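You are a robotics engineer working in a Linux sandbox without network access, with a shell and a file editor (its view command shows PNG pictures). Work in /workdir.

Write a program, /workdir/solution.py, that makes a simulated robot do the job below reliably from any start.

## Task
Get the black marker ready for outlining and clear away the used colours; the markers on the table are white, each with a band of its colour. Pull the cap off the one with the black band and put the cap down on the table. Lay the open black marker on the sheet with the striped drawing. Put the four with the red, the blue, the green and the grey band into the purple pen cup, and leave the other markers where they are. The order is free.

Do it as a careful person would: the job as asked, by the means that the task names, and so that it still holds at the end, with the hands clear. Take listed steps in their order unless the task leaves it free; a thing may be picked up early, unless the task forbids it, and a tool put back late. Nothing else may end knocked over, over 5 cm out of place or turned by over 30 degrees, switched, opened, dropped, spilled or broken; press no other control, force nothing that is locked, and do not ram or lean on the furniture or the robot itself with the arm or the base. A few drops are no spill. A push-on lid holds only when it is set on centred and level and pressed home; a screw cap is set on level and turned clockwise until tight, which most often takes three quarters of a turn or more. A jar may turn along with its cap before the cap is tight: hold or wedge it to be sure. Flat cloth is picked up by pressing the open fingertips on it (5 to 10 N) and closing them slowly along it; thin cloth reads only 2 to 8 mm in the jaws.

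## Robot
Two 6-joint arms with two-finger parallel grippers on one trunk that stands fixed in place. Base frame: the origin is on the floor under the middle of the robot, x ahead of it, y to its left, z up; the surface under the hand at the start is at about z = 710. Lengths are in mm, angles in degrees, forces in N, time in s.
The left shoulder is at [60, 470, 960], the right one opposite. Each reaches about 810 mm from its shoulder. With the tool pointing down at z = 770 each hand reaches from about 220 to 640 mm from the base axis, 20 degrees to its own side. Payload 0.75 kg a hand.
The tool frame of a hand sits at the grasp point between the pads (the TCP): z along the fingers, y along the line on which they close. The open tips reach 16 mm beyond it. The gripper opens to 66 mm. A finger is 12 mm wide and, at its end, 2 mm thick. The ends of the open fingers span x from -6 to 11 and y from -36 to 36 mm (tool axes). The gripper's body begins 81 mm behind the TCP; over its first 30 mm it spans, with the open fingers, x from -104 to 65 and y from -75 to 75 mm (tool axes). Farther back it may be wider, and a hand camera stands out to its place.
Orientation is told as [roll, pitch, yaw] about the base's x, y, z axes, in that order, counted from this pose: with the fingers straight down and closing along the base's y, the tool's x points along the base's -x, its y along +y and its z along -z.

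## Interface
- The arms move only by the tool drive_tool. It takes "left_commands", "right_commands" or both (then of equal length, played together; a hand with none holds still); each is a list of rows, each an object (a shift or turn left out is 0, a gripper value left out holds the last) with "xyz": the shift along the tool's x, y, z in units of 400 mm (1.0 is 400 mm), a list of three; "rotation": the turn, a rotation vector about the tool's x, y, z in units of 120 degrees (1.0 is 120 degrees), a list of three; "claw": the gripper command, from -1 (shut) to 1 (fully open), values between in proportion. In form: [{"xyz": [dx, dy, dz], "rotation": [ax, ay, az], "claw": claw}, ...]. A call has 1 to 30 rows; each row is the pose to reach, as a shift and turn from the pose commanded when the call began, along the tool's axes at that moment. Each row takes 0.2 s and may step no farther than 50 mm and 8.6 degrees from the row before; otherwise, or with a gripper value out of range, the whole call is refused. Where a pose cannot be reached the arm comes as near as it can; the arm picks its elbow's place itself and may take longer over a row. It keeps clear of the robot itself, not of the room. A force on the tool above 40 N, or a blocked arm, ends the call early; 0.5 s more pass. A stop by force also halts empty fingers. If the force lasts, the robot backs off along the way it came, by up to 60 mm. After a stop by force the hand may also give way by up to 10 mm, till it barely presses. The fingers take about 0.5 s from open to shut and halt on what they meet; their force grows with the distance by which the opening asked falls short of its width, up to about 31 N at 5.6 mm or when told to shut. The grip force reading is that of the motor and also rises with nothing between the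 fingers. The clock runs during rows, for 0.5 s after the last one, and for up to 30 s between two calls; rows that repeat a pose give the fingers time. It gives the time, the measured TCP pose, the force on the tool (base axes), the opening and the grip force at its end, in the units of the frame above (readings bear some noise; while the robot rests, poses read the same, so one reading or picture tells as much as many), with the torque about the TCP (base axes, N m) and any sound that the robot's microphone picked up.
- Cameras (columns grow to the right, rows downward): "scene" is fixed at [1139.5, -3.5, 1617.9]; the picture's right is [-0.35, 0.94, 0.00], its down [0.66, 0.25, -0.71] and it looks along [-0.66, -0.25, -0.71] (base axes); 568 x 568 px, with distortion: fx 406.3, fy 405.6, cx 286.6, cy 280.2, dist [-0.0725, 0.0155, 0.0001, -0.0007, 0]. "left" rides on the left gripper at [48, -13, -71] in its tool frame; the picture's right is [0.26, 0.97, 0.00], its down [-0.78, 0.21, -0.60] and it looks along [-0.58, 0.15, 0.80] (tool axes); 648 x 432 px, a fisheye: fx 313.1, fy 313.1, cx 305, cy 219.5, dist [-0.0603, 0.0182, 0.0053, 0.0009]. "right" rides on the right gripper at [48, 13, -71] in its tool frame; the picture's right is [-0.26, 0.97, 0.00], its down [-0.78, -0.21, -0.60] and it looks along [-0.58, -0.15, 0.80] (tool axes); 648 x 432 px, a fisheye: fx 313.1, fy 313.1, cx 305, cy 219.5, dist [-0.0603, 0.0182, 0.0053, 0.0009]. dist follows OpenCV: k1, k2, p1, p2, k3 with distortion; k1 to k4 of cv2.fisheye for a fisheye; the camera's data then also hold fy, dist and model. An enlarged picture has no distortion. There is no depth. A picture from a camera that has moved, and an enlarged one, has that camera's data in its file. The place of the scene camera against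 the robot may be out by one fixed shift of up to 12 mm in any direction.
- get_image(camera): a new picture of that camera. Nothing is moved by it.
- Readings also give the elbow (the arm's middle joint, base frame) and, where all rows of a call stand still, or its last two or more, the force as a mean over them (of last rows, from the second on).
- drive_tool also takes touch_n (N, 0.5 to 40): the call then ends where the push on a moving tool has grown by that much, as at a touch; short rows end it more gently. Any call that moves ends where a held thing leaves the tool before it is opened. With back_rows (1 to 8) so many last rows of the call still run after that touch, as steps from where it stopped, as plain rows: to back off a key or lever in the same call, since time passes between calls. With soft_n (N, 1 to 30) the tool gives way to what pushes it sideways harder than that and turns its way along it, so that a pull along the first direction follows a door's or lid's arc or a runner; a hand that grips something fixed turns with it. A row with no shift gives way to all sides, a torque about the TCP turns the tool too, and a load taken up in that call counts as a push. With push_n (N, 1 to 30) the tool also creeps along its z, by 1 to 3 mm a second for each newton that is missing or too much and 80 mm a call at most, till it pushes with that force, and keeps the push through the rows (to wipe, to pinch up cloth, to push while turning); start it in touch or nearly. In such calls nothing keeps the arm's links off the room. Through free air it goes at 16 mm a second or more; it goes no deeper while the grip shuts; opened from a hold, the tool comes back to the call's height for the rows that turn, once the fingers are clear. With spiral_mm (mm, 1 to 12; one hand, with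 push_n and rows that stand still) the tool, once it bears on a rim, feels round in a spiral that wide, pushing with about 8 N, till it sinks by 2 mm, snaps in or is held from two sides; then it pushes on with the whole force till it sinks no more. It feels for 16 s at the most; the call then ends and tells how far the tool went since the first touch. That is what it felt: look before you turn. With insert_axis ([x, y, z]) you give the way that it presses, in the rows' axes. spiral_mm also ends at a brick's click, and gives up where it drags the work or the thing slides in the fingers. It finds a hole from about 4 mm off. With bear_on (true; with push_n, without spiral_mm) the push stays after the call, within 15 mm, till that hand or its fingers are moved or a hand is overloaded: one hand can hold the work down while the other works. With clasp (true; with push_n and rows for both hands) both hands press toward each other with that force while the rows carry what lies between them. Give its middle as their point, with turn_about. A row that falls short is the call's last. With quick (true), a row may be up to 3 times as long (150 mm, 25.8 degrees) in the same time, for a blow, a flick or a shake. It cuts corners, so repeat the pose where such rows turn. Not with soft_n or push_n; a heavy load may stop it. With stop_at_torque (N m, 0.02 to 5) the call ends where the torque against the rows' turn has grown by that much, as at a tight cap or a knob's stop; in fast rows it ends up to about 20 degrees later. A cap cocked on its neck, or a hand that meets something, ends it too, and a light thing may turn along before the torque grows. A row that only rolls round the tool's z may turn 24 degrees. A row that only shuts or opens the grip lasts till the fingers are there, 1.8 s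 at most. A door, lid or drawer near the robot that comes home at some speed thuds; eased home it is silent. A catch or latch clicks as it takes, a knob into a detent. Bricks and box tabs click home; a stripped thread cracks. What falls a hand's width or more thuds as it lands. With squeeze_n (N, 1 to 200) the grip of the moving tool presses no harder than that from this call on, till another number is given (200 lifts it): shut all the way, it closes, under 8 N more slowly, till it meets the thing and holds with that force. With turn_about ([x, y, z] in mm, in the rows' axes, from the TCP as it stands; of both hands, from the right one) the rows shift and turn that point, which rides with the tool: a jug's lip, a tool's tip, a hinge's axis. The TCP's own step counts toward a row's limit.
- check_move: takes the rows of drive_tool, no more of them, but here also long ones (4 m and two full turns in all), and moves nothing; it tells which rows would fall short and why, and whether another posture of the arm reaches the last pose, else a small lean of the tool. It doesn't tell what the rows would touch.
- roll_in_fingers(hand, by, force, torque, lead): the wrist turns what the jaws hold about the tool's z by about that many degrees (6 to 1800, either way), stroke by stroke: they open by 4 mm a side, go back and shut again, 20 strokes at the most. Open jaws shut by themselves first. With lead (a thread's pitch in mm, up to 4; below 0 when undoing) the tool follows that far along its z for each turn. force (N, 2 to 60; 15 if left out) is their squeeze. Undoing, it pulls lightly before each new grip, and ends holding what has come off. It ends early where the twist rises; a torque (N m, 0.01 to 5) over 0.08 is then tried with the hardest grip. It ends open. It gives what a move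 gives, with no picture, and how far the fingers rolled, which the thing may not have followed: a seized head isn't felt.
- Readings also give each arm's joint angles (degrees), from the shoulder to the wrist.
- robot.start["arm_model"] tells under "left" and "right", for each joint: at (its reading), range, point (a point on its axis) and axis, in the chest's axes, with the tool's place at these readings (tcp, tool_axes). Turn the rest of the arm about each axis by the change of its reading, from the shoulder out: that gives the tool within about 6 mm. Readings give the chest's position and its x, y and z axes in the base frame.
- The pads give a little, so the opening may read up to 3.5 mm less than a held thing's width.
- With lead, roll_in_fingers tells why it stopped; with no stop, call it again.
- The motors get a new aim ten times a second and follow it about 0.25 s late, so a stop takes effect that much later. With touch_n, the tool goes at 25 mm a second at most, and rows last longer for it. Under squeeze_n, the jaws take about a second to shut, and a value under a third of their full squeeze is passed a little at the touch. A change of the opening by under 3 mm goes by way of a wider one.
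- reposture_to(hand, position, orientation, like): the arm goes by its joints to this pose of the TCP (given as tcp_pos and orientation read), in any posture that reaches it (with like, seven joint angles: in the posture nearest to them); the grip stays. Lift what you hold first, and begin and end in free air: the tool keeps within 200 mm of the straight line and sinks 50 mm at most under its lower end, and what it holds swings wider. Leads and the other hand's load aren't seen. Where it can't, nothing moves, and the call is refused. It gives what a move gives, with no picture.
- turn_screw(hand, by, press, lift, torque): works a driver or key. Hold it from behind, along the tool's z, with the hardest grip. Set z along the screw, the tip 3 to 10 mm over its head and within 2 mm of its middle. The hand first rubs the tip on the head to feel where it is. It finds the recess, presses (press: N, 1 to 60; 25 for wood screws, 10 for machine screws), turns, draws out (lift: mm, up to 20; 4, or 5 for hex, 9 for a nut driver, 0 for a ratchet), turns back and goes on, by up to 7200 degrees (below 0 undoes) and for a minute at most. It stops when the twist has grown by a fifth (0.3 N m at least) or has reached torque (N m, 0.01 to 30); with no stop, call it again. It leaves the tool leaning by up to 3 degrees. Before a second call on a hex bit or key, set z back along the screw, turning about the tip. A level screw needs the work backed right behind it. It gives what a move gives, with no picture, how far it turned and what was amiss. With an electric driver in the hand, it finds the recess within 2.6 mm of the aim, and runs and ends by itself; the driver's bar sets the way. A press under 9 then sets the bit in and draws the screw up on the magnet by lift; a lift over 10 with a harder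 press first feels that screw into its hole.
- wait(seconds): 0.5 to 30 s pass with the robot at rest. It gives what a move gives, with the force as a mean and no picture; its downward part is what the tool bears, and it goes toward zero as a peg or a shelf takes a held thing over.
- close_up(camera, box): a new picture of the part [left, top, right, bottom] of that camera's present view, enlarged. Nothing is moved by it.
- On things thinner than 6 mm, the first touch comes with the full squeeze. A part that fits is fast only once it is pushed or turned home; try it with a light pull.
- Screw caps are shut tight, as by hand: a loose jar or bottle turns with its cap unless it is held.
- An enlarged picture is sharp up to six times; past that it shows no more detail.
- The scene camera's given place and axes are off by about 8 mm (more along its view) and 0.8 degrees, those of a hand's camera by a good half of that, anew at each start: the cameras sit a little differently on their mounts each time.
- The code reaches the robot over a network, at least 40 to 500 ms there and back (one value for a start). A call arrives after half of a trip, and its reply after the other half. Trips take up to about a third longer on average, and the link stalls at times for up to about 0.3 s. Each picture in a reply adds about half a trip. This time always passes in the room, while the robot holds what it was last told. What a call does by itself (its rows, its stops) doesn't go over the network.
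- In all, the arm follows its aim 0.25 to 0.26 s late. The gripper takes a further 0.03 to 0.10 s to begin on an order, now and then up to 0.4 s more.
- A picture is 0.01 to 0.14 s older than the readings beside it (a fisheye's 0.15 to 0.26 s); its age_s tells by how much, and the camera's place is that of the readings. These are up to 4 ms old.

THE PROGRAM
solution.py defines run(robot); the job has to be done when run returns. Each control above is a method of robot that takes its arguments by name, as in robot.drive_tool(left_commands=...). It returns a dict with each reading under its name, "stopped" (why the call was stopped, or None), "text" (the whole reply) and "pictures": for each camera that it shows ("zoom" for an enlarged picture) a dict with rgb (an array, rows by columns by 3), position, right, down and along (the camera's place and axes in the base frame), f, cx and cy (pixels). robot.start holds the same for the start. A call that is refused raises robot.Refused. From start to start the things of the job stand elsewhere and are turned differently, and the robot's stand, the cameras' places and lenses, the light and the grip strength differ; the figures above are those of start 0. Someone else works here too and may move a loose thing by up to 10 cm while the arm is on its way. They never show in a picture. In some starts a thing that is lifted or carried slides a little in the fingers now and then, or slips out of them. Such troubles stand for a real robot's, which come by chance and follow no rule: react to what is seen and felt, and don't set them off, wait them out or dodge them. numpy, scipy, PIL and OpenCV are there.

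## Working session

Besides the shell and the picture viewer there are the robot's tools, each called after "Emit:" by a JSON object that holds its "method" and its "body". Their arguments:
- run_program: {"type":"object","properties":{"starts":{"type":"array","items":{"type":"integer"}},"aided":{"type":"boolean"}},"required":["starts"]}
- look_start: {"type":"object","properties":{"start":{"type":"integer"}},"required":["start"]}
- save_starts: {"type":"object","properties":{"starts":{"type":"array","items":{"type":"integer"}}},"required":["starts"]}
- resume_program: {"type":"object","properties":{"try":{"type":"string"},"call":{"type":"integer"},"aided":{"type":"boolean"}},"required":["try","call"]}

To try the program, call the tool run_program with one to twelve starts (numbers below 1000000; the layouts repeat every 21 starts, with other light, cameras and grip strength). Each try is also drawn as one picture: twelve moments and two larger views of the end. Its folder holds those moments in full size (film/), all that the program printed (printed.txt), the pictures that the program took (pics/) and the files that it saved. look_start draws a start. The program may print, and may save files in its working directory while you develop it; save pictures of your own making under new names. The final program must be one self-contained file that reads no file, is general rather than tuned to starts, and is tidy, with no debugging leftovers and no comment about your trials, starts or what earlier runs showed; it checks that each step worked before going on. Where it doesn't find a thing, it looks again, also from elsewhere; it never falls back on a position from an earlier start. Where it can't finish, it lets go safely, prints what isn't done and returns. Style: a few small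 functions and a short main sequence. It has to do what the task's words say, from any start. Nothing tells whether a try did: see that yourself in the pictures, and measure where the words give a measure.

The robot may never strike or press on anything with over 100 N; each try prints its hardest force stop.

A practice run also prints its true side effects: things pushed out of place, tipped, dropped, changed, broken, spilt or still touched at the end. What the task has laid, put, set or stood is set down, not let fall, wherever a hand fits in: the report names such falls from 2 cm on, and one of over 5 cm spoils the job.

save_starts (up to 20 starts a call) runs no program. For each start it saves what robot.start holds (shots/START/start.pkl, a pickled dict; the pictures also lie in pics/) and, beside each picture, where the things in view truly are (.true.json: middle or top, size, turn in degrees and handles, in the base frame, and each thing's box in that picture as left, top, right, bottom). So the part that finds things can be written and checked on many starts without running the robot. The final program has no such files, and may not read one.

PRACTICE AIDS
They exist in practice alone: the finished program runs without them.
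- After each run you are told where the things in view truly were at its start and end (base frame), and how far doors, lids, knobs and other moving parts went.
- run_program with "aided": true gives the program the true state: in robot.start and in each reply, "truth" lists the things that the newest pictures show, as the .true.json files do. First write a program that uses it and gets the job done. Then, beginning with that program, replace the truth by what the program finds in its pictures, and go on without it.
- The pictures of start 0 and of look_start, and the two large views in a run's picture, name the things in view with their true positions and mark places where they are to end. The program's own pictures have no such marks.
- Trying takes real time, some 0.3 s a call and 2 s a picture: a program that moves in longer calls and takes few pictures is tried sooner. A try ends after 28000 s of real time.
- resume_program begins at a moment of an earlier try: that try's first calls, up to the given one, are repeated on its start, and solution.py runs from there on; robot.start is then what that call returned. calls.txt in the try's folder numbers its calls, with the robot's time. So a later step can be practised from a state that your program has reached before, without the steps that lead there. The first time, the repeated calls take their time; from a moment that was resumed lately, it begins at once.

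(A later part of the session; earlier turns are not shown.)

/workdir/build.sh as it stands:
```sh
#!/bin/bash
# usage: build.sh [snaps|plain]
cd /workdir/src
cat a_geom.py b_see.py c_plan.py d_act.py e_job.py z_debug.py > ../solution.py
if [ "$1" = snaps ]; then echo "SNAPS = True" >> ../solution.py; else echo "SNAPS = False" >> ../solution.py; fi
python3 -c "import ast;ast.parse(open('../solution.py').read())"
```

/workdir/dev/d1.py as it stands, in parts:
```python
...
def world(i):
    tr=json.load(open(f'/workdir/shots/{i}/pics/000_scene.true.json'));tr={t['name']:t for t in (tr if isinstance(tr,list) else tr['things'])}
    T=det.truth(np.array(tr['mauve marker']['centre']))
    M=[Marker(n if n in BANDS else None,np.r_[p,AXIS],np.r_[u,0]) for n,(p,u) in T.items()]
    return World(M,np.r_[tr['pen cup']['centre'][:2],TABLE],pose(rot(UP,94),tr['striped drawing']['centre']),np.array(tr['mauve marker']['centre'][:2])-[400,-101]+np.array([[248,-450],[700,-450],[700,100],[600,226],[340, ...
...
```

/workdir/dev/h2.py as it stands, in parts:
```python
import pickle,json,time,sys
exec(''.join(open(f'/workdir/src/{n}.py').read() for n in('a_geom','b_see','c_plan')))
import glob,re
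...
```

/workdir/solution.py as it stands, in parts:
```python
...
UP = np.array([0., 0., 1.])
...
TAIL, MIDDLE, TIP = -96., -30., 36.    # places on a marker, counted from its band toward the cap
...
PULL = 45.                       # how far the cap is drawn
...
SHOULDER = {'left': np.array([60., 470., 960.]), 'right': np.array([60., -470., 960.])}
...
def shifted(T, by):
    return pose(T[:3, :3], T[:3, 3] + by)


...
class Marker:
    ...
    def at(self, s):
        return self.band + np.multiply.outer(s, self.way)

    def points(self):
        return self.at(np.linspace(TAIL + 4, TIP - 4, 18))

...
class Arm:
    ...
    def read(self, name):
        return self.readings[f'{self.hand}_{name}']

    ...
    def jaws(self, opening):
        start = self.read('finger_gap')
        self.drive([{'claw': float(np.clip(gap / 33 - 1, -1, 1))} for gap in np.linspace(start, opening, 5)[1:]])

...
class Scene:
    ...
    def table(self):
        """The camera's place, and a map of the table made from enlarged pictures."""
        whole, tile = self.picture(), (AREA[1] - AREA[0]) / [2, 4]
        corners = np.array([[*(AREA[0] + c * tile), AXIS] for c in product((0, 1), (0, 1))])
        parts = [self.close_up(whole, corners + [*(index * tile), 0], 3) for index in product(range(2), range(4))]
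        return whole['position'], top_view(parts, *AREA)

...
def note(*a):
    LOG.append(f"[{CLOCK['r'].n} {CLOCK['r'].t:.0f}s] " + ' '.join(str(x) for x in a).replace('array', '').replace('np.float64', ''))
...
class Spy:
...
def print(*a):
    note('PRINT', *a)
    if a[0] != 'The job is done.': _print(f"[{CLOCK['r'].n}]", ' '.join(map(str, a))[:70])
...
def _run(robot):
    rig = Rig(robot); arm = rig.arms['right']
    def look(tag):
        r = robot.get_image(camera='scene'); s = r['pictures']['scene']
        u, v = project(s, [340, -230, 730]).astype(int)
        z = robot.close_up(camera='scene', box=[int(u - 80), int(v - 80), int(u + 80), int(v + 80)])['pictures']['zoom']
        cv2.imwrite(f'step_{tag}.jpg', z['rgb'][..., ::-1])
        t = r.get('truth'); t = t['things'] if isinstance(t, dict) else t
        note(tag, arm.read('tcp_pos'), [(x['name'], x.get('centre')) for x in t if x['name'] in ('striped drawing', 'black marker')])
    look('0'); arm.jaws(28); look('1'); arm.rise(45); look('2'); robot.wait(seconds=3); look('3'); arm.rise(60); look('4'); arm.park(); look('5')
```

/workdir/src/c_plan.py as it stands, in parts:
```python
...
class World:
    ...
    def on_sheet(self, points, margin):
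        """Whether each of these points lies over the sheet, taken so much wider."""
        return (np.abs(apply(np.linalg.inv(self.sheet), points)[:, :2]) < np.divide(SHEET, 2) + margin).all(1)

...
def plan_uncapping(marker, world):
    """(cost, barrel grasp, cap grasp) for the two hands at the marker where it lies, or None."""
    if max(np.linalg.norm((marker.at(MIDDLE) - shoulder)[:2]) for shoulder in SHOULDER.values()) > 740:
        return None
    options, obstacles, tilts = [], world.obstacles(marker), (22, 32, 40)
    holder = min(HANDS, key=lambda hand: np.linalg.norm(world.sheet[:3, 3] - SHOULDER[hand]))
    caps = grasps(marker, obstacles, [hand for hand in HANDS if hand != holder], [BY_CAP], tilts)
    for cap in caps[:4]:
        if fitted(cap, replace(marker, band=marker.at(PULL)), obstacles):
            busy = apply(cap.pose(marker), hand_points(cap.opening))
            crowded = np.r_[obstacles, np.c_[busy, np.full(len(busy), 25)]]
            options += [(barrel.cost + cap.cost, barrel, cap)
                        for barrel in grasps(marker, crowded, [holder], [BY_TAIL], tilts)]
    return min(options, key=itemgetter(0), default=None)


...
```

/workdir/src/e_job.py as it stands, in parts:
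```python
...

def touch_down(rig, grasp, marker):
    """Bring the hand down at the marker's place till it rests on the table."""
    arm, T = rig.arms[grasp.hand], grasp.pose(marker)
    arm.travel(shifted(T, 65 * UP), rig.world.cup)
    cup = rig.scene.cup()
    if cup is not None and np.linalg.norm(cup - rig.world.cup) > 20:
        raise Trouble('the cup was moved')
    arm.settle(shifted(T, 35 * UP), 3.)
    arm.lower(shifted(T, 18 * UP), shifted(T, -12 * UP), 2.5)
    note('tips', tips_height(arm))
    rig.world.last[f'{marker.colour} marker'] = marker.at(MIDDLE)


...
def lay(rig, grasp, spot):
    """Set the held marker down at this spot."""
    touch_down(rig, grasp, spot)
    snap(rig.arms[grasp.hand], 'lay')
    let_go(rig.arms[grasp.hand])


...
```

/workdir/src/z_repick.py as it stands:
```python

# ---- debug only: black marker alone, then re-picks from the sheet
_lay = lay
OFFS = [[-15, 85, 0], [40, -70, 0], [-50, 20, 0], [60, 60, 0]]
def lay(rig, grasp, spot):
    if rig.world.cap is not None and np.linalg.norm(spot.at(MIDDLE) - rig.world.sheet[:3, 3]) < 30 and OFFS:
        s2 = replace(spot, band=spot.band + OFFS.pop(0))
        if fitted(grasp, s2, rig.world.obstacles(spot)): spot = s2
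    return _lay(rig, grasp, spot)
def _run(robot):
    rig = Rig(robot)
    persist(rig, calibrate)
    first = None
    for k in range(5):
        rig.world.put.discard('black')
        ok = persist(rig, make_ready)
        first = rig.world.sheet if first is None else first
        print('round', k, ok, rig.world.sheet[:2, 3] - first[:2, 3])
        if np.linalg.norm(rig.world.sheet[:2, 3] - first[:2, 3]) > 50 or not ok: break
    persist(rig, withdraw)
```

View /tmp/o.png

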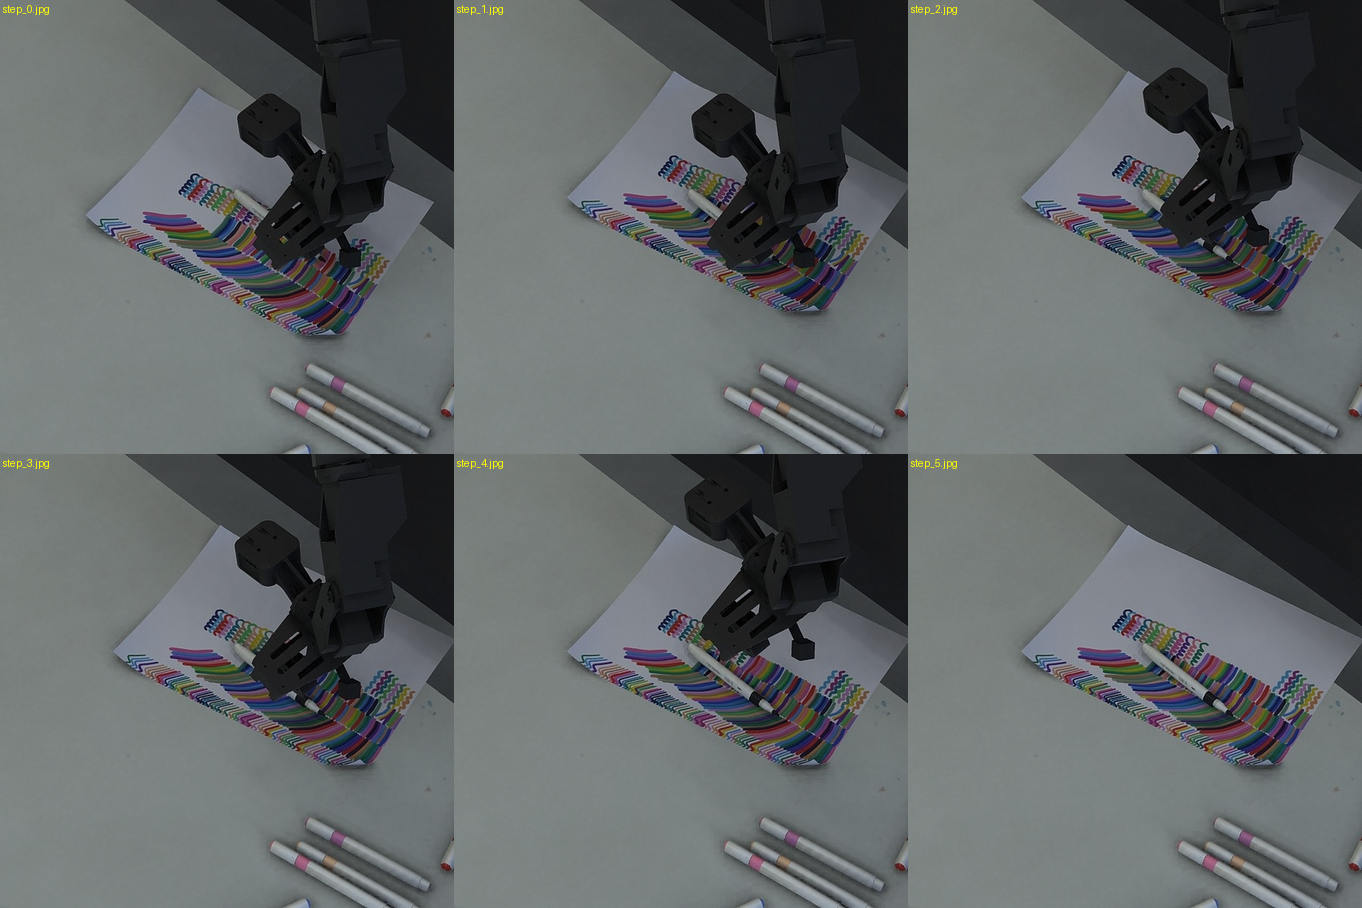

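```bash
cd /workdir && python3 - <<'E'
import glob,re,numpy as np
out=[]
for f in sorted(glob.glob('runs/01[2-6]_*/notes.txt')):
    L=open(f).read().split('\n')
    idx=[i for i,l in enumerate(L) if '] pull ' in l]
    if not idx: continue
    i=idx[-1]
    g=[l for l in L[:i] if '] grip ' in l][-2]
    gz=float(re.findall(r'-?\d+\.?\d*',g)[-1])
    lows=[l for l in L[i:] if '] lower ' in l or 'PRINT' in l]
    if 'lower' not in lows[0]: continue
    h=[float(x) for x in re.findall(r'-?\d+\.?\d*',re.findall(r'\[([^\]]*)\]',lows[0])[1])][-1]-12
    print(f.split('/')[1],gz,round(h,1),round(h-gz,1)); out.append(h-gz)
print(np.mean(out),np.std(out),min(out),max(out))
E
python3 - <<'E'
s=open('/workdir/solution.py').read()
i=s.index("    look('0'); arm.jaws(28)")
open('/workdir/solution.py','w').write(s[:i]+"    look('0')\n    for k in range(3): robot.wait(seconds=1); look(str(k+1))\n")
E
```

```text
012_start0 5.7 4.4 -1.3
012_start19 4.5 3.0 -1.5
012_start2 3.9 3.4 -0.5
012_start4 2.0 2.5 0.5
013_start28 2.7 2.3 -0.4
013_start30 0.0 2.6 2.6
013_start33 2.5 2.3 -0.2
013_start34 1.3 1.5 0.2
013_start37 3.3 2.2 -1.1
014_start29 1.5 2.4 0.9
014_start32 2.5 1.7 -0.8
014_start35 0.7 2.3 1.6
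014_start36 2.6 2.1 -0.5
014_start38 1.4 2.3 0.9
014_start39 1.9 2.0 0.1
014_start41 2.9 2.0 -0.9
014_start47 2.2 3.3 1.1
016_start19 4.6 3.3 -1.3
016_start2 4.9 3.6 -1.3
016_start31 1.4 2.5 1.1
016_start45 1.6 2.7 1.1
016_start58 4.8 3.6 -1.2
-0.040909090909090916 1.1068625154458767 -1.5 2.5999999999999996
```

Emit:
{"method": "resume_program", "body": {"try": "016_start45", "call": 636, "aided": true}}

```text
start 45: the program ran to its end; ended at 998 s after 11 calls; force stops 0; side effects: drawing was pushed out of place; marker black is still touched; picture: runs/018_start45/film.png
truly, at the start (base frame, mm): black marker middle [517.0, -137.0, 716.0], turned -88.0 degrees; white table top [440.0, -255.0, 710.0], turned -90.0 degrees; striped drawing middle [352.0, -227.0, 711.0], its own corners [[240.0, -84.0, 710.0], [255.0, -379.0, 719.0], [463.0, -367.0, 726.0], [438.0, -81.0, 730.0]], 100% lying open; red marker middle [296.0, 39.0, 716.0], turned -177.0 degrees; pen cup middle [411.0, 197.0, 759.0], turned 140.0 degrees; grey marker middle [518.0, 66.0, 716.0], turned 79.0 degrees; cornflower blue marker middle [540.0, -30.0, 716.0], turned -26.0 degrees; emerald green marker middle [308.0, 284.0, 716.0], turned -44.0 degrees; mauve marker cap middle [413.0, -55.0, 716.0], turned 87.0 degrees; peach marker cap middle [436.0, -42.0, 716.0], turned 103.0 degrees; rose pink marker cap middle [453.0, -61.0, 716.0], turned 101.0 degrees; mauve marker middle [400.0, -1.0, 716.0], turned 86.0 degrees; rose pink marker middle [442.0, -7.0, 716.0], turned 103.0 degrees; peach marker middle [425.0, 11.0, 716.0], turned 101.0 degrees; red marker cap middle [348.0, 55.0, 716.0], turned -154.0 degrees; cornflower blue marker cap middle [488.0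, -12.0, 716.0], turned -16.0 degrees
truly, at the end (base frame, mm): black marker middle [317.0, -202.0, 715.0], turned -179.0 degrees; white table top [440.0, -255.0, 710.0], turned -90.0 degrees; striped drawing middle [221.0, -233.0, 696.0], its own corners [[118.0, -117.0, 613.0], [161.0, -403.0, 682.0], [354.0, -346.0, 726.0], [269.0, -72.0, 731.0]], 89% lying open; red marker middle [296.0, 39.0, 716.0], turned -177.0 degrees; pen cup middle [411.0, 197.0, 759.0], turned 140.0 degrees; grey marker middle [518.0, 66.0, 716.0], turned 79.0 degrees; cornflower blue marker middle [540.0, -30.0, 716.0], turned -26.0 degrees; emerald green marker middle [308.0, 284.0, 716.0], turned -44.0 degrees; mauve marker cap middle [412.0, -54.0, 716.0], turned 102.0 degrees; rose pink marker cap middle [453.0, -61.0, 716.0], turned 101.0 degrees; peach marker cap middle [436.0, -42.0, 716.0], turned 103.0 degrees; mauve marker middle [400.0, -1.0, 716.0], turned 104.0 degrees; rose pink marker middle [442.0, -7.0, 716.0], turned 103.0 degrees; peach marker middle [425.0, 11.0, 716.0], turned 101.0 degrees; red marker cap middle [348.0, 55.0, 716.0], turned -154.0 degrees; cornflower blue marker cap middle [488.0, -12.0, 716.0], turned -16.0 degrees
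```

```bash
cd /workdir; cat runs/018_start45/notes.txt
```

```text
[2 0s] 0 [322.4, -178.1, 732.4] [('black marker', [318.0, -203.0, 715.0]), ('striped drawing', [342.0, -234.0, 711.0])]
[5 991s] 1 [322.4, -178.1, 732.4] [('black marker', [317.0, -203.0, 715.0]), ('striped drawing', [224.0, -232.0, 698.0])]
[8 994s] 2 [322.4, -178.1, 732.4] [('black marker', [317.0, -203.0, 715.0]), ('striped drawing', [222.0, -232.0, 697.0])]
[11 997s] 3 [322.4, -178.1, 732.4] [('black marker', [317.0, -202.0, 715.0]), ('striped drawing', [221.0, -233.0, 696.0])]
```

```bash
cd /workdir && python3 - <<'E'
def sub(f,a,b):
    s=open(f).read(); assert s.count(a)==1,(f,a,s.count(a)); open(f,'w').write(s.replace(a,b))
sub('src/e_job.py','''def touch_down(rig, grasp, marker):
    """Bring the hand down at the marker's place till it rests on the table."""''','''def come_down(rig, grasp, marker, height=-12, step=2.5):
    """Bring the hand down at the marker's place till it rests on the table or is at this height."""''')
sub('src/e_job.py','''shifted(T, -12 * UP), 2.5)
    note('tips',''','''shifted(T, height * UP), step)
    note('tips',''')
sub('src/e_job.py','''    touch_down(rig, grasp, marker)
''','''    come_down(rig, grasp, marker)
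''')
sub('src/e_job.py','''    touch_down(rig, grasp, spot)
''','''    if rig.world.on_sheet(spot.points(), 0).any():
        come_down(rig, grasp, spot, 8, 6)    # paper slides away from under a marker that is pressed on it
    else:
        come_down(rig, grasp, spot)
''')
sub('src/c_plan.py','''    if max(np.linalg.norm((marker.at(MIDDLE) - shoulder)[:2]) for shoulder in SHOULDER.values()) > 740:
        return None''','''    reach = max(np.linalg.norm((marker.at(MIDDLE) - shoulder)[:2]) for shoulder in SHOULDER.values())
    if reach > 740 or world.on_sheet(marker.at([TAIL, TIP + PULL]), 0).any():
        return None''')
sub('src/z_repick.py','for k in range(5):','for k in range(4):')
sub('src/z_repick.py',"""        first = rig.world.sheet if""","""        if not ok: break
        first = rig.world.sheet if""")
E
./build.sh && cat src/z_repick.py >> solution.py
```

```text
(no output)
```

Emit:
{"method": "run_program", "body": {"starts": [31,45,58,2,19], "aided": true}}

```text
start 31: the program ran to its end; ended at 1026 s after 618 calls; force stops 0; side effects: none; picture: runs/019_start31/film.png
truly, at the start (base frame, mm): black marker middle [517.0, -187.0, 716.0], turned -88.0 degrees; white table top [440.0, -305.0, 710.0], turned -90.0 degrees; striped drawing middle [352.0, -277.0, 711.0], its own corners [[240.0, -134.0, 710.0], [255.0, -429.0, 719.0], [463.0, -417.0, 726.0], [438.0, -131.0, 730.0]], 100% lying open; red marker middle [296.0, -11.0, 716.0], turned -177.0 degrees; pen cup middle [430.0, 98.0, 759.0], turned 120.0 degrees; grey marker middle [518.0, 16.0, 716.0], turned 79.0 degrees; cornflower blue marker middle [540.0, -80.0, 716.0], turned -26.0 degrees; emerald green marker middle [308.0, 234.0, 716.0], turned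 -44.0 degrees; red marker cap middle [348.0, 5.0, 716.0], turned -154.0 degrees; mauve marker cap middle [413.0, -105.0, 716.0], turned 87.0 degrees; peach marker middle [425.0, -39.0, 716.0], turned 101.0 degrees; mauve marker middle [400.0, -51.0, 716.0], turned 86.0 degrees; rose pink marker cap middle [453.0, -111.0, 716.0], turned 101.0 degrees; peach marker cap middle [436.0, -92.0, 716.0], turned 103.0 degrees; emerald green marker cap middle [306.0, 288.0, 716.0], turned -22.0 degrees; rose pink marker middle [442.0, -57.0, 716.0], turned 103.0 degrees
truly, at the end (base frame, mm): black marker middle [355.0, -267.0, 716.0], turned -175.0 degrees; white table top [440.0, -305.0, 710.0], turned -90.0 degrees; striped drawing middle [349.0, -279.0, 711.0], its own corners [[236.0, -137.0, 710.0], [254.0, -433.0, 719.0], [461.0, -418.0, 726.0], [434.0, -133.0, 730.0]], 100% lying open; red marker middle [296.0, -11.0, 716.0], turned -177.0 degrees; pen cup middle [430.0, 98.0, 759.0], turned 120.0 degrees; grey marker middle [518.0, 16.0, 716.0], turned 79.0 degrees; cornflower blue marker middle [540.0, -80.0, 716.0], turned -26.0 degrees; emerald green marker middle [308.0, 234.0, 716.0], turned -44.0 degrees; emerald green marker cap middle [306.0, 288.0, 716.0], turned -22.0 degrees; black marker cap middle [372.0, 201.0, 716.0], turned -118.0 degrees
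truly, parts that move: table drawer slides from 0 (shut) to 300 (open) mm: 0 at the start, 0 to 0 on the way, 0 at the end
[368] round 0 True [0. 0.]
[449] round 1 True [-4. -4.]
[526] round 2 True [-4.  0.]
[618] round 3 True [-4. -4.]

start 45: the program ran to its end; ended at 233 s after 116 calls; force stops 0; side effects: none; picture: runs/019_start45/film.png
truly, at the start (base frame, mm): black marker middle [517.0, -137.0, 716.0], turned -88.0 degrees; white table top [440.0, -255.0, 710.0], turned -90.0 degrees; striped drawing middle [352.0, -227.0, 711.0], its own corners [[240.0, -84.0, 710.0], [255.0, -379.0, 719.0], [463.0, -367.0, 726.0], [438.0, -81.0, 730.0]], 100% lying open; red marker middle [296.0, 39.0, 716.0], turned -177.0 degrees; pen cup middle [411.0, 197.0, 759.0], turned 140.0 degrees; grey marker middle [518.0, 66.0, 716.0], turned 79.0 degrees; cornflower blue marker middle [540.0, -30.0, 716.0], turned -26.0 degrees; emerald green marker middle [308.0, 284.0, 716.0], turned -44.0 degrees; mauve marker cap middle [413.0, -55.0, 716.0], turned 87.0 degrees; peach marker cap middle [436.0, -42.0, 716.0], turned 103.0 degrees; rose pink marker cap middle [453.0, -61.0, 716.0], turned 101.0 degrees; mauve marker middle [400.0, -1.0, 716.0], turned 86.0 degrees; rose pink marker middle [442.0, -7.0, 716.0], turned 103.0 degrees; peach marker middle [425.0, 11.0, 716.0], turned 101.0 degrees; red marker cap middle [348.0, 55.0, 716.0], turned -154.0 degrees; cornflower blue marker cap middle [488.0, -12.0, 716.0], turned -16.0 degrees
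truly, at the end (base frame, mm): black marker middle [517.0, -137.0, 716.0], turned -88.0 degrees; white table top [440.0, -255.0, 710.0], turned -90.0 degrees; striped drawing middle [352.0, -227.0, 711.0], its own corners [[240.0, -84.0, 710.0], [255.0, -379.0, 719.0], [463.0, -367.0, 726.0], [438.0, -81.0, 730.0]], 100% lying open; red marker middle [296.0, 39.0, 716.0], turned -177.0 degrees; pen cup middle [411.0, 197.0, 759.0], turned 140.0 degrees; grey marker middle [518.0, 66.0, 716.0], turned 79.0 degrees; cornflower blue marker middle [540.0, -30.0, 716.0], turned -26.0 degrees; emerald green marker middle [308.0, 284.0, 716.0], turned -44.0 degrees; emerald green marker cap middle [306.0, 338.0, 716.0], turned -22.0 degrees
truly, parts that move: table drawer slides from 0 (shut) to 300 (open) mm: 0 at the start, 0 to 0 on the way, 0 at the end
[116] the black marker lies out of reach

start 58: the program ran to its end; ended at 896 s after 522 calls; force stops 0; side effects: none; picture: runs/019_start58/film.png
truly, at the start (base frame, mm): black marker middle [517.0, -187.0, 716.0], turned -88.0 degrees; white table top [440.0, -305.0, 710.0], turned -90.0 degrees; striped drawing middle [352.0, -277.0, 711.0], its own corners [[240.0, -134.0, 710.0], [255.0, -429.0, 719.0], [463.0, -417.0, 726.0], [438.0, -131.0, 730.0]], 100% lying open; red marker middle [296.0, -11.0, 716.0], turned -177.0 degrees; pen cup middle [278.0, 83.0, 759.0], turned -21.0 degrees; grey marker middle [518.0, 16.0, 716.0], turned 79.0 degrees; cornflower blue marker middle [540.0, -80.0, 716.0], turned -26.0 degrees; emerald green marker middle [308.0, 234.0, 716.0], turned -44.0 degrees; mauve marker cap middle [413.0, -105.0, 716.0], turned 87.0 degrees;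 mauve marker middle [400.0, -51.0, 716.0], turned 86.0 degrees; red marker cap middle [348.0, 5.0, 716.0], turned -154.0 degrees; peach marker cap middle [436.0, -92.0, 716.0], turned 103.0 degrees; rose pink marker cap middle [453.0, -111.0, 716.0], turned 101.0 degrees; peach marker middle [425.0, -39.0, 716.0], turned 101.0 degrees; rose pink marker middle [442.0, -57.0, 716.0], turned 103.0 degrees; cornflower blue marker cap middle [488.0, -62.0, 716.0], turned -16.0 degrees
truly, at the end (base frame, mm): black marker middle [412.0, -209.0, 716.0], turned -2.0 degrees; white table top [440.0, -305.0, 710.0], turned -90.0 degrees; striped drawing middle [347.0, -281.0, 711.0], its own corners [[235.0, -137.0, 710.0], [250.0, -433.0, 719.0], [458.0, -421.0, 726.0], [433.0, -135.0, 730.0]], 100% lying open; red marker middle [296.0, -11.0, 716.0], turned -177.0 degrees; pen cup middle [278.0, 83.0, 759.0], turned -21.0 degrees; grey marker middle [518.0, 16.0, 716.0], turned 79.0 degrees; cornflower blue marker middle [540.0, -80.0, 716.0], turned -26.0 degrees; emerald green marker middle [308.0, 234.0, 716.0], turned -44.0 degrees; emerald green marker cap middle [306.0, 288.0, 716.0], turned -22.0 degrees; black marker cap middle [375.0, 214.0, 716.0], turned -81.0 degrees
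truly, parts that move: table drawer slides from 0 (shut) to 300 (open) mm: 0 at the start, 0 to 0 on the way, 0 at the end
[280] round 0 True [0. 0.]
[365] round 1 True [-4. -4.]
[444] round 2 True [-8. -4.]
[522] round 3 True [-8. -4.]

start 2: the program ran to its end; ended at 883 s after 689 calls; force stops 0; side effects: none; picture: runs/019_start2/film.png
truly, at the start (base frame, mm): black marker middle [567.0, -237.0, 716.0], turned -88.0 degrees; white table top [490.0, -355.0, 710.0], turned -90.0 degrees; striped drawing middle [402.0, -327.0, 711.0], its own corners [[290.0, -184.0, 710.0], [305.0, -479.0, 719.0], [513.0, -467.0, 726.0], [488.0, -181.0, 730.0]], 100% lying open; red marker middle [346.0, -61.0, 716.0], turned -177.0 degrees; pen cup middle [343.0, 47.0, 759.0], turned -77.0 degrees; grey marker middle [568.0, -34.0, 716.0], turned 79.0 degrees; cornflower blue marker middle [590.0, -130.0, 716.0], turned -26.0 degrees; emerald green marker middle [358.0, 184.0, 716.0], turned -44.0 degrees; emerald green marker cap middle [356.0, 238.0, 716.0], turned -22.0 degrees; red marker cap middle [398.0, -45.0, 716.0], turned -154.0 degrees; mauve marker middle [450.0, -101.0, 716.0], turned 86.0 degrees; peach marker middle [475.0, -89.0, 716.0], turned 101.0 degrees; rose pink marker middle [492.0, -107.0, 716.0], turned 103.0 degrees; mauve marker cap middle [463.0, -155.0, 716.0], turned 87.0 degrees; rose pink marker cap middle [503.0, -161.0, 716.0], turned 101.0 degrees; peach marker cap middle [486.0, -142.0, 716.0], turned 103.0 degrees
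truly, at the end (base frame, mm): black marker middle [404.0, -326.0, 716.0], turned -155.0 degrees; white table top [490.0, -355.0, 710.0], turned -90.0 degrees; striped drawing middle [397.0, -338.0, 711.0], its own corners [[277.0, -201.0, 710.0], [308.0, -495.0, 719.0], [515.0, -472.0, 726.0], [475.0, -188.0, 730.0]], 100% lying open; red marker middle [346.0, -61.0, 716.0], turned -177.0 degrees; pen cup middle [343.0, 47.0, 759.0], turned -77.0 degrees; grey marker middle [568.0, -34.0, 716.0], turned 79.0 degrees; cornflower blue marker middle [590.0, -130.0, 716.0], turned -26.0 degrees; emerald green marker middle [358.0, 184.0, 716.0], turned -44.0 degrees; emerald green marker cap middle [356.0, 238.0, 716.0], turned -22.0 degrees
truly, parts that move: table drawer slides from 0 (shut) to 300 (open) mm: 0 at the start, 0 to 0 on the way, 0 at the end
[368] round 0 True [0. 0.]
[450] round 1 True [0. 0.]
[529] round 2 True [0. 0.]
[592] the marker slipped out of the right hand
[689] round 3 True [-4. -8.]

start 19: the program ran to its end; ended at 832 s after 615 calls; force stops 0; side effects: none; picture: runs/019_start19/film.png
truly, at the start (base frame, mm): black marker middle [517.0, -187.0, 716.0], turned -88.0 degrees; white table top [440.0, -305.0, 710.0], turned -90.0 degrees; striped drawing middle [352.0, -276.0, 711.0], its own corners [[240.0, -133.0, 710.0], [255.0, -429.0, 719.0], [463.0, -417.0, 726.0], [438.0, -131.0, 730.0]], 100% lying open; red marker middle [296.0, -11.0, 716.0], turned -177.0 degrees; pen cup middle [305.0, 87.0, 759.0], turned 1.0 degrees; grey marker middle [518.0, 16.0, 716.0], turned 79.0 degrees; cornflower blue marker middle [540.0, -80.0, 716.0], turned -26.0 degrees; emerald green marker middle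 [308.0, 234.0, 716.0], turned -44.0 degrees; red marker cap middle [348.0, 5.0, 716.0], turned -154.0 degrees; emerald green marker cap middle [306.0, 288.0, 716.0], turned -22.0 degrees; mauve marker cap middle [413.0, -104.0, 716.0], turned 87.0 degrees; mauve marker middle [400.0, -51.0, 716.0], turned 86.0 degrees; peach marker middle [425.0, -39.0, 716.0], turned 101.0 degrees; peach marker cap middle [436.0, -92.0, 716.0], turned 103.0 degrees; rose pink marker cap middle [453.0, -111.0, 716.0], turned 101.0 degrees; rose pink marker middle [442.0, -57.0, 716.0], turned 103.0 degrees
truly, at the end (base frame, mm): black marker middle [358.0, -273.0, 716.0], turned -176.0 degrees; white table top [440.0, -305.0, 710.0], turned -90.0 degrees; striped drawing middle [348.0, -283.0, 711.0], its own corners [[228.0, -146.0, 710.0], [259.0, -440.0, 719.0], [466.0, -417.0, 726.0], [426.0, -133.0, 730.0]], 100% lying open; red marker middle [296.0, -11.0, 716.0], turned -177.0 degrees; pen cup middle [305.0, 87.0, 759.0], turned 1.0 degrees; grey marker middle [518.0, 16.0, 716.0], turned 79.0 degrees; cornflower blue marker middle [540.0, -80.0, 716.0], turned -26.0 degrees; emerald green marker middle [308.0, 234.0, 716.0], turned -44.0 degrees; emerald green marker cap middle [306.0, 288.0, 716.0], turned -22.0 degrees
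truly, parts that move: table drawer slides from 0 (shut) to 300 (open) mm: 0 at the start, 0 to 0 on the way, 0 at the end
[367] round 0 True [0. 0.]
[445] round 1 True [0. 0.]
[524] round 2 True [0. 0.]
[615] round 3 True [-4. -4.]
```

```bash
cd /workdir; grep -E "world|shift|calib" runs/019_start45/notes.txt | cut -c1-420; grep -E "world|shift|calib" runs/016_start45/notes.txt | head -6 | cut -c1-420; for s in 31 58 2 19; do grep -E "lower" runs/019_start$s/notes.txt | awk -F'[][ ]' '$2>240' | grep -E "\[[-0-9. ]*\] \[[-0-9. ]*\] \[[-0-9. ]* -?[01]\.[0-9]?\] " | cut -c1-120; done; cat dev/h4.py
```

```text
[105 217s] calibration [ 9.2  0.1 -8.8 -0.4 -1.   0.   0.9 -0.  -0.4 -2.1 -1.3  2.4  1.6  0.8 -3.8  0.2 -0.2  0.   0.2 -0.1 -0.3 -0.5 -1.9  1.1  4.6 -0.1 -2.9  0.5 -0.1  0. ] 0.27228328924878964 [141, 172, 137, 105, 139, 163, 155, 127, 167, 167, 194, 159, 119, 102] 532 628
[116 217s] world [('black', ([ 529.9, -103.1])), ('red', ([337.9,  48.4])), ('green', ([316.8, 315.4])), ('blue', ([517.9, -18.8])), (None, ([459.1, -39.6])), (None, ([418.2, -33.7])), ('grey', ([526.5,  32.8])), (None, ([441.5, -20.8]))] [ 368. -218.] [423.5 197.3 710. ]
[106 215s] calibration [ 7.6 -1.2 -9.1 -0.4 -1.   0.   0.9 -0.1 -0.4 -2.1 -1.4  2.4  1.3  0.9 -3.1  0.2 -0.2  0.   0.2 -0.1 -0.3 -0.6 -2.   1.1  4.5 -0.2 -2.3  0.5 -0.2  0. ] 0.2546219853906141 [144, 172, 138, 108, 147, 164, 152, 131, 153, 170, 203, 154, 122, 107] 528 637
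[117 215s] world [('black', ([ 529.9, -103.3])), ('red', ([338.1,  48.1])), ('green', ([316.9, 314.8])), ('blue', ([518., -19.])), (None, ([459.1, -39.8])), (None, ([418.3, -33.9])), ('grey', ([526.6,  32.4])), (None, ([441.7, -21. ]))] [ 368. -218.] [423.4 196.7 710. ]
[117 215s] shift Marker(colour='black', band=([290., 175., 716.]), way=([-0.2,  1. ,  0. ]))
[186 326s] world [('black', ([290.8, 174. ])), ('red', ([338.1,  48.1])), ('green', ([316.9, 314.8])), ('blue', ([518., -19.])), (None, ([459.1, -39.8])), (None, ([418.3, -33.9])), ('grey', ([526.6,  32.4])), (None, ([441.7, -21.1]))] [ 368. -218.] [423.4 196.8 710. ]
[186 326s] shift Marker(colour='black', band=([290., 175., 716.]), way=([-0.2,  1. ,  0. ]))
[253 424s] world [('black', ([291. , 176.3])), ('red', ([338.1,  48.1])), ('green', ([316.9, 314.8])), ('blue', ([518., -19.])), (None, ([459.1, -39.8])), (None, ([418.3, -33.9])), ('grey', ([526.6,  32.4])), (None, ([441.7, -21.1]))] [ 368. -218.] [423.4 196.7 710. ]
[277 536s] lower [ 8.8  3.8 -1.2] [5.6 6.8] [-1.   1.3 -1.2] [-5.4, -3.5, 6.8]
[351 644s] lower [ 9.7  4.1 -0.6] [4.5 6.5] [-2.3 -2.8 -0.6] [-6.6, -3.0, 6.5]
[433 764s] lower [ 9.5  6.5 -1.4] [6.1 6.7] [-0.9 -0.1 -1.4] [-6.4, -10.2, 6.7]
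[509 874s] lower [10.5  2.8 -1.3] [4.7 5.8] [-2.6 -1.2 -1.3] [-8.2, -9.1, 5.8]
[601 1002s] lower [10.   3.7 -0.1] [5.5 5.5] [-0.9 -0.8 -0.1] [-7.9, -10.1, 5.5]
[263 509s] lower [10.   3.2  0.1] [8.7 7.7] [ 1.5 -0.7  0.1] [-6.7, -4.8, 7.7]
[348 636s] lower [8.8 4.5 0.8] [5.3 6.6] [-0.3  0.9  0.8] [-8.5, -5.8, 6.6]
[505 870s] lower [7.7 5.2 4.1 0.5] [1.3 6.  6.9] [-1.3  0.   0.5] [-11.5, -10.9, 6.9]
[273 424s] lower [11.   5.2  0.3] [6.7 6.5] [1.3 0.6 0.3] [-3.9, -0.4, 6.5]
[351 512s] lower [8.8 3.  1.2] [6.5 5. ] [2.6 2.1 1.2] [-2.6, -0.2, 5.0]
[433 603s] lower [8.3 3.3 0.5] [5.8 6. ] [1.5 0.8 0.5] [-4.1, -2.3, 6.0]
[511 690s] lower [ 8.5  4.5 -0.1] [6.2 3.8] [ 0.7  0.4 -0.1] [-3.7, -2.0, 3.8]
[276 448s] lower [11.3  4.7  0.2] [7.7 7.6] [0.8 0.  0.2] [-10.1, -4.0, 7.6]
[350 534s] lower [9.3 3.3 0.4] [5.7 6. ] [0.5 0.4 0.4] [-12.0, -7.4, 6.0]
[429 627s] lower [8.7 3.1 0.6] [7.2 6. ] [2.4 2.  0.6] [-1.6, -2.1, 6.0]
[507 715s] lower [ 7.4  7.1  1.7 -0.1] [4.5 5.4 6.4] [-0.8  0.4 -0.1] [-11.9, -9.7, 6.4]
[598 814s] lower [ 9.5  4.2 -0.8] [5.4 5.5] [-1.6 -0.5 -0.8] [-0.6, 1.0, 5.5]
# planner under random moves of one thing
from d1 import *
import d1
def table(off):
    c=[[230+110-98*np.cos(a),245-110+98*np.sin(a)] for a in np.linspace(0,np.pi/2,6)]
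    return np.array([[245,-560],[700,-560],[700,100],[560,231]]+c)+off
def trial(k):
    rng=np.random.default_rng(k);i=k%21;w=world(i);off=w.table[0]-[248,-450];w.table=table(off)
    kind=['blue','grey','red','green','black','cup','sheet'][k//21%7];slip=k//147%2
    for _ in range(500):
        d=heading(rng.uniform(0,360))*rng.uniform(*((0,60) if slip else (40,100)))
        if kind=='cup':
            c=w.cup+d;ok=w.inset(c)>35 and min(np.linalg.norm((m.points()-c)[:,:2],axis=1).min() for m in w.markers)>45 and KDTree(sheet_points(w.sheet)).query(c)[0]>45
            if ok: w.cup=c;break
        elif kind=='sheet':
            s=shifted(w.sheet,d);P=sheet_points(s)
            if w.inset(P).min()>-20 and KDTree(P).query(np.vstack([m.points() for m in w.markers]))[0].min()>8: w.sheet=s;break
        else:
            m=next(m for m in w.markers if m.colour==kind);way=rot(UP,rng.normal(0,25 if slip else 8))@m.way;n=Marker(kind,m.at(-30)+d+30*way,way)
            others=np.vstack([x.points() for x in w.markers if x is not m])
            if w.inset(n.at(-30))>15 and KDTree(others).query(n.points())[0].min()>14 and np.linalg.norm((n.points()-w.cup)[:,:2],axis=1).min()>42:
                w.markers=[n if x is m else x for x in w.markers];break
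    err=rng.normal(0,4,3)*[1,1,0]+[5,3,0];w.markers=[replace(m,band=m.band+err) for m in w.markers];w.cup=w.cup+err;w.sheet=shifted(w.sheet,err+[5,5,0]);w.table=w.table+err[:2]
    bad=[];t=time.time()
    for c in (*USED,'black'):
        if kind in USED and c!=kind: 
            if USED.index(kind)>(*USED,'black').index(c) and slip: w.markers=[x for x in w.markers if x.colour!=c];continue
        m=next(m for m in w.markers if m.colour==c);pl=plan_uncapping if c=='black' else plan_clearing
        if kind=='black' and c!='black' and slip: w.markers=[x for x in w.markers if x.colour!=c];continue
        if not pl(m,w) and not plan_shift(m,w,pl): bad.append(f"{c}@{m.band[:2]}{np.degrees(np.arctan2(m.way[1],m.way[0])):.0f} g{len(grasps(m,w.obstacles(m),HANDS,(*BY_BARREL,BY_CAP),(-25,-12,0,12,22,32,40,47),range(-33,34,11)))}/{len(grasps(m,World([]).obstacles(),HANDS,(*BY_BARREL,BY_CAP),(-25,-12,0,12,22,32,40,47),range(-33,34,11)))}")
        else: w.markers=[x for x in w.markers if x is not m]
        if c==kind and slip: break
    return k,i,kind,slip,d[:2],w.cup[:2],bad,time.time()-t
if __name__=='__main__':
    ks=[int(a) for a in sys.argv[1:]] or [k for k in range(294) if not(k>=147 and k//21%7>4)]
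    R=list(Pool(2).imap(trial,ks))
    for r in R:
        if r[6]: print(*r[:7],f'{r[7]:.0f}s')
    print(len(R),sum(bool(r[6]) for r in R),max(r[7] for r in R))
```

```bash
cd /workdir && awk -F'[][ ]' '$2>100 && $2<340' runs/016_start0/notes.txt | sed 's/world \[(.*)\] /world /' | cut -c1-200; ls runs/016_start0/pics | grep -E "scene.png|left.png|right.png" | tr '\n' ' ' | cut -c1-900; ls runs/016_start0/film
```

```text
[108 191s] calibration [-16.8  -3.2 -20.4   0.2   0.4   1.3   0.   -0.   -0.3  -0.    0.1   3.1  -4.4  -8.1  -2.2   0.   -0.4   0.   -0.6  -0.3   0.2   1.5  -0.6   0.9  -3.9   1.5   3.4   0.1  -0.4   
[119 191s] world [ 360. -322.] [419.4 106.9 710. ]
[119 191s] shift Marker(colour='black', band=([340., 125., 716.]), way=([0.2, 1. , 0. ]))
[126 228s] sight black Grasp(hand='right', place=-76.0, tilt=22, roll=0, opening=36, cost=0.0) [('black', ([ 1.8, -0.9,  0. ]), (-1.999593868184045))]
[140 243s] lower [22.4 18.1 15.6 13.5 13.6] [ 6.8  6.6  9.7 11.4] [ 1.3  1.  13.6] [0.4, 0.7, 1.9]
[140 243s] tips 0.39578298311357685
[141 244s] grip 11.8 31.1 [1.  0.4 1.7]
[143 246s] inland [0. 0. 0.] 181.75644477441483
[154 258s] unsettled [ 0.7 -1.2 -5.1] 3.0 [ 60.2  47.6  76.7  12.6  35.5 -28.7] [60.7, 48.6, 0.0, 76.2, 11.2, 36.1, -29.4]
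[167 269s] lower [16.2 15.6 15.1 15.1 15.1] [ 4.6  6.4  9.7 12.6] [ 1.1  1.4 15.1] [-7.6, -13.9, 10.2]
[167 269s] tips 1.8504510238702778
[184 281s] world [ 360. -322.] [419.4 107.  710. ]
[192 306s] search black marker [334.8  95.5 716. ] None
[198 320s] search black marker [334.8  95.5 716. ] Marker(colour='black', band=([340.5, 124.3, 716. ]), way=([0.2, 1. , 0. ]))
[207 341s] sight black Grasp(hand='left', place=21.0, tilt=32, roll=-12, opening=21, cost=(7.923283211369856)) [('black', ([-0.2, -0.3,  0. ]), (0.999949231203295))]
[217 364s] sight black Grasp(hand='right', place=-76.0, tilt=32, roll=0, opening=36, cost=(2.822440833259565)) [('black', ([2. , 3.1, 0. ]), (-0.4999936538279236))]
[223 371s] PRINT the cup was moved
[237 380s] world [ 360. -322.] [429.4  56.8 710. ]
[245 406s] search black marker [334.8  95.5 716. ] Marker(colour='black', band=([341. , 125.4, 716. ]), way=([0.2, 1. , 0. ]))
[256 432s] sight black Grasp(hand='left', place=21.0, tilt=40, roll=0, opening=26, cost=(4.4559778289398375)) [('black', ([-0.7, -1.2,  0. ]), (-0.9999492312032919))]
[266 455s] sight black Grasp(hand='right', place=-76.0, tilt=22, roll=12, opening=36, cost=(4.000586745802584)) [('black', ([1.1, 5.5, 0. ]), (-1.4998286585732519))]
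[278 473s] unsettled [ 0.8 -0.5 -3. ] 2.0 [ 65.2  49.2  78.5 -12.3  28.6  -6.1] [65.7, 49.9, 0.0, 78.2, -13.4, 28.9, -7.6]
[289 482s] lower [21.  19.9 19.2 19.1 19.1] [ 5.9  7.3  8.2 12.5] [ 0.6  1.9 19. ] [5.0, 11.4, 7.0]
[289 482s] tips 0.9057890142079259
[294 487s] lower [17.3 17.1 17. ] [10.2 12.4] [-0.6  0.4 17. ] [-2.4, -4.3, 7.2]
[295 488s] grip 11.4 30.4 [-0.4 -0.1  4.6]
[316 514s] lower [22.4 18.5 16.4 13.4 13.3] [ 7.7  8.   8.8 17.6] [-0.9  0.6 13.4] [-9.2, 6.9, 8.7]
[316 514s] tips -0.43500030058123684
[317 516s] grip 11.7 30.1 [0.8 0.1 1.8]
[318 520s] SOUND heard pop
[319 520s] pull [ 8.3 44.  -0.3] [8.3, -8.4, -0.9] 11.7 11.3
[327 537s] inland [0. 0. 0.] 96.08951784053704
[328 538s] STOPPED stopped in row 1 (right hand): the held thing left the tool; the commanded pose is now the [140.5, 250.7, 1081.3] [-0.3, -1.3, 2.2] [70.0, -30.6, 0.0, 115.0, -0.1, 85.1, 2.8]
[328 538s] PRINT the marker slipped out of the right hand
000_left.png 000_right.png 000_scene.png 009_scene.png 124_scene.png 133_scene.png 142_scene.png 152_right.png 156_scene.png 176_scene.png 202_scene.png 211_scene.png 213_scene.png 221_left.png 227_left.png 237_left.png 248_right.png 254_scene.png 259_scene.png 268_scene.png 270_scene.png 277_left.png 289_left.png 300_right.png 307_scene.png 337_scene.png 371_scene.png 380_scene.png 382_scene.png 389_left.png 401_right.png 406_scene.png 431_scene.png 447_scene.png 456_scene.png 458_scene.png 467_scene.png 475_right.png 479_scene.png 505_scene.png 525_scene.png 534_scene.png 536_scene.png 545_scene.png 552_right.png 556_scene.png 587_scene.png 608_scene.png 617_scene.png 619_scene.png 628_scene.png 635_right.png 639_scene.png 669_scene.png 687_scene.png 696_scene.png 698_scene.png 707_scene.png 716_right.png 720_scene.png 756_scene.png 775_scene.png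 784_scene.png 
00_0s.png
01_80s.png
02_201s.png
03_348s.png
04_495s.png
05_645s.png
06_727s.png
07_844s.png
08_882s.png
09_934s.png
10_1001s.png
11_1028s.png
```

```bash
cd /workdir && python3 - <<'E'
import cv2,numpy as np
R='/workdir/runs/016_start0/'
ims=[]
for n in ('pics/213_scene','pics/254_scene','pics/259_scene'):
    im=cv2.imread(R+n+'.png')[180:420,250:490]; im=cv2.resize(im,(480,480),interpolation=cv2.INTER_CUBIC); cv2.putText(im,n,(5,20),0,.6,(0,255,255),2); ims.append(im)
b=[]
for n in ('pics/237_left','pics/248_right','film/03_348s'):
    im=cv2.resize(cv2.imread(R+n+'.png'),(480,340)); cv2.putText(im,n,(5,20),0,.6,(0,255,255),2); b.append(im)
cv2.imwrite('/tmp/o.png',np.vstack([np.hstack(ims),np.hstack(b)]))
E
```

```text
(no output)
```

View /tmp/o.png

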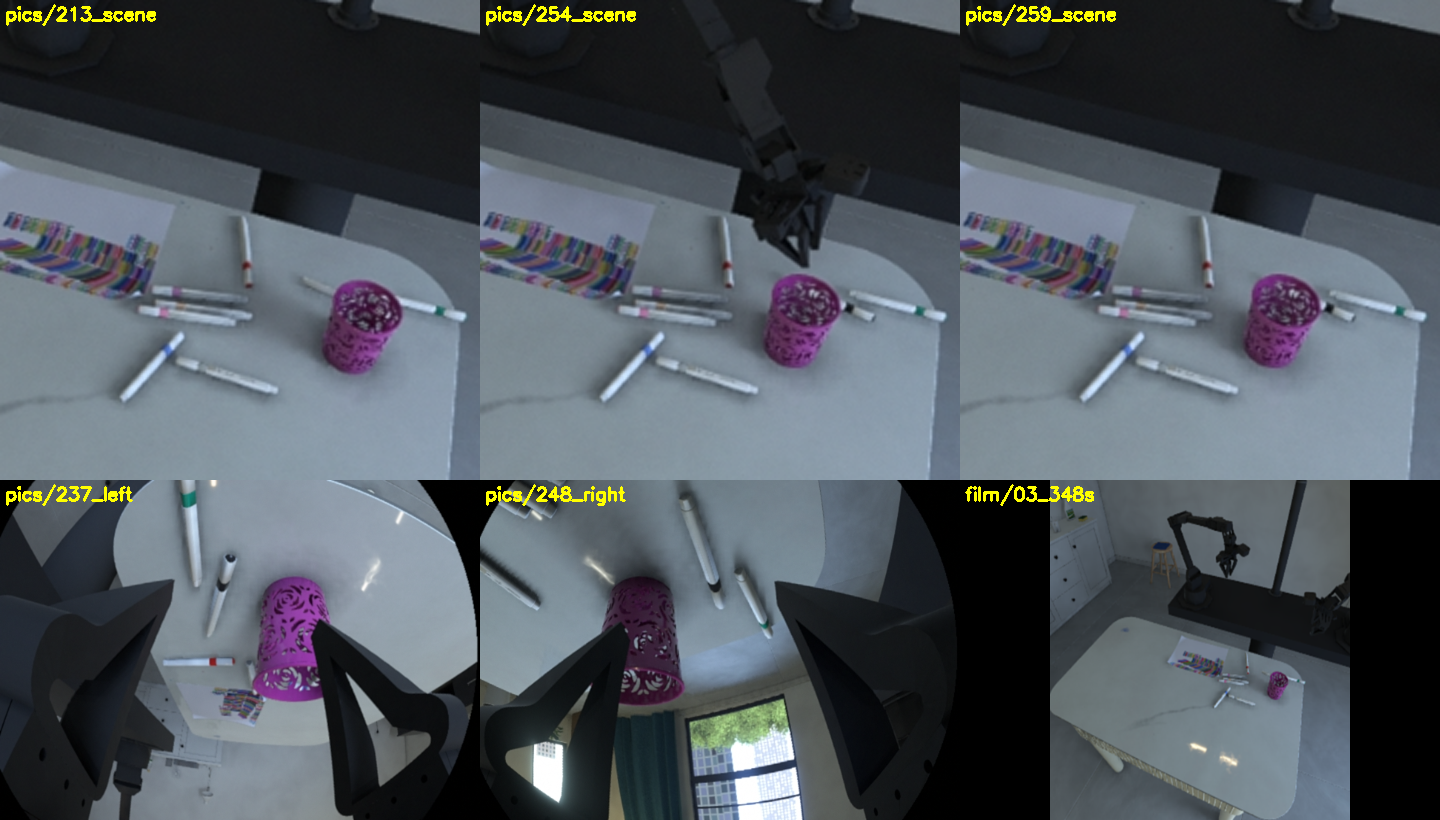

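```bash
cd /workdir && cat > clean.py <<'E'
import re, ast
text = ''.join(open(f'src/{n}.py').read() for n in ('a_geom', 'b_see', 'c_plan', 'd_act', 'e_job'))
lines = [l for l in text.split('\n') if not re.match(r'\s*(note|snap)\(', l) and not l.endswith('# note') and 'FEAT' not in l]
text = '\n'.join(lines).rstrip() + '\n'
text = re.sub(r'\n+(?=# -{10})', '\n\n\n', text)
text = re.sub(r'\n{4,}', '\n\n\n', text)
tree = ast.parse(text)
open('solution.py', 'w').write(text)
names = [n.id for n in ast.walk(tree) if isinstance(n, ast.Name) and isinstance(n.ctx, ast.Load)] + [n.attr for n in ast.walk(tree) if isinstance(n, ast.Attribute)]
defined = [n.name for n in ast.walk(tree) if isinstance(n, (ast.FunctionDef, ast.ClassDef))] + [a.asname or a.name for n in ast.walk(tree) if isinstance(n, (ast.Import, ast.ImportFrom)) for a in n.names] + [n.id for n in ast.walk(tree) if isinstance(n, ast.Name) and isinstance(n.ctx, ast.Store)]
print('unused', sorted(set(defined) - set(names)))
import builtins
args = [a.arg for n in ast.walk(tree) if isinstance(n, ast.arguments) for a in n.args]
print('undefined', sorted({n.id for n in ast.walk(tree) if isinstance(n, ast.Name)} - set(defined) - set(args) - set(dir(builtins))))
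print('long', [(i + 1, len(l)) for i, l in enumerate(text.split('\n')) if len(l) > 120], len(text.split('\n')))
E
python3 clean.py; grep -n -E "note|snap|debug|print" solution.py; awk 'length>120' solution.py
```

```text
unused ['_', '__init__', 'run']
undefined ['trouble']
long [(335, 130), (350, 122), (907, 123)] 1129
1114:            print(trouble)
1128:    print('Not done: ' + '; '.join(steps) if steps else 'The job is done.')
    evidence = cv2.resize(np.float32(np.where(striped & (cv2.blur(tint, (21, 21)) < .25), 3, paper) * seen), None, fx=.25, fy=.25,
    return apply(sheet, [[x * SHEET[0], y * SHEET[1], 6] for x, y in product(np.linspace(-.5, .5, 16) * share, repeat=2)])
    world.last.update({f'{m.colour} marker': m.at(MIDDLE) for m in world.markers}, cup=world.cup, sheet=world.sheet[:3, 3])
```

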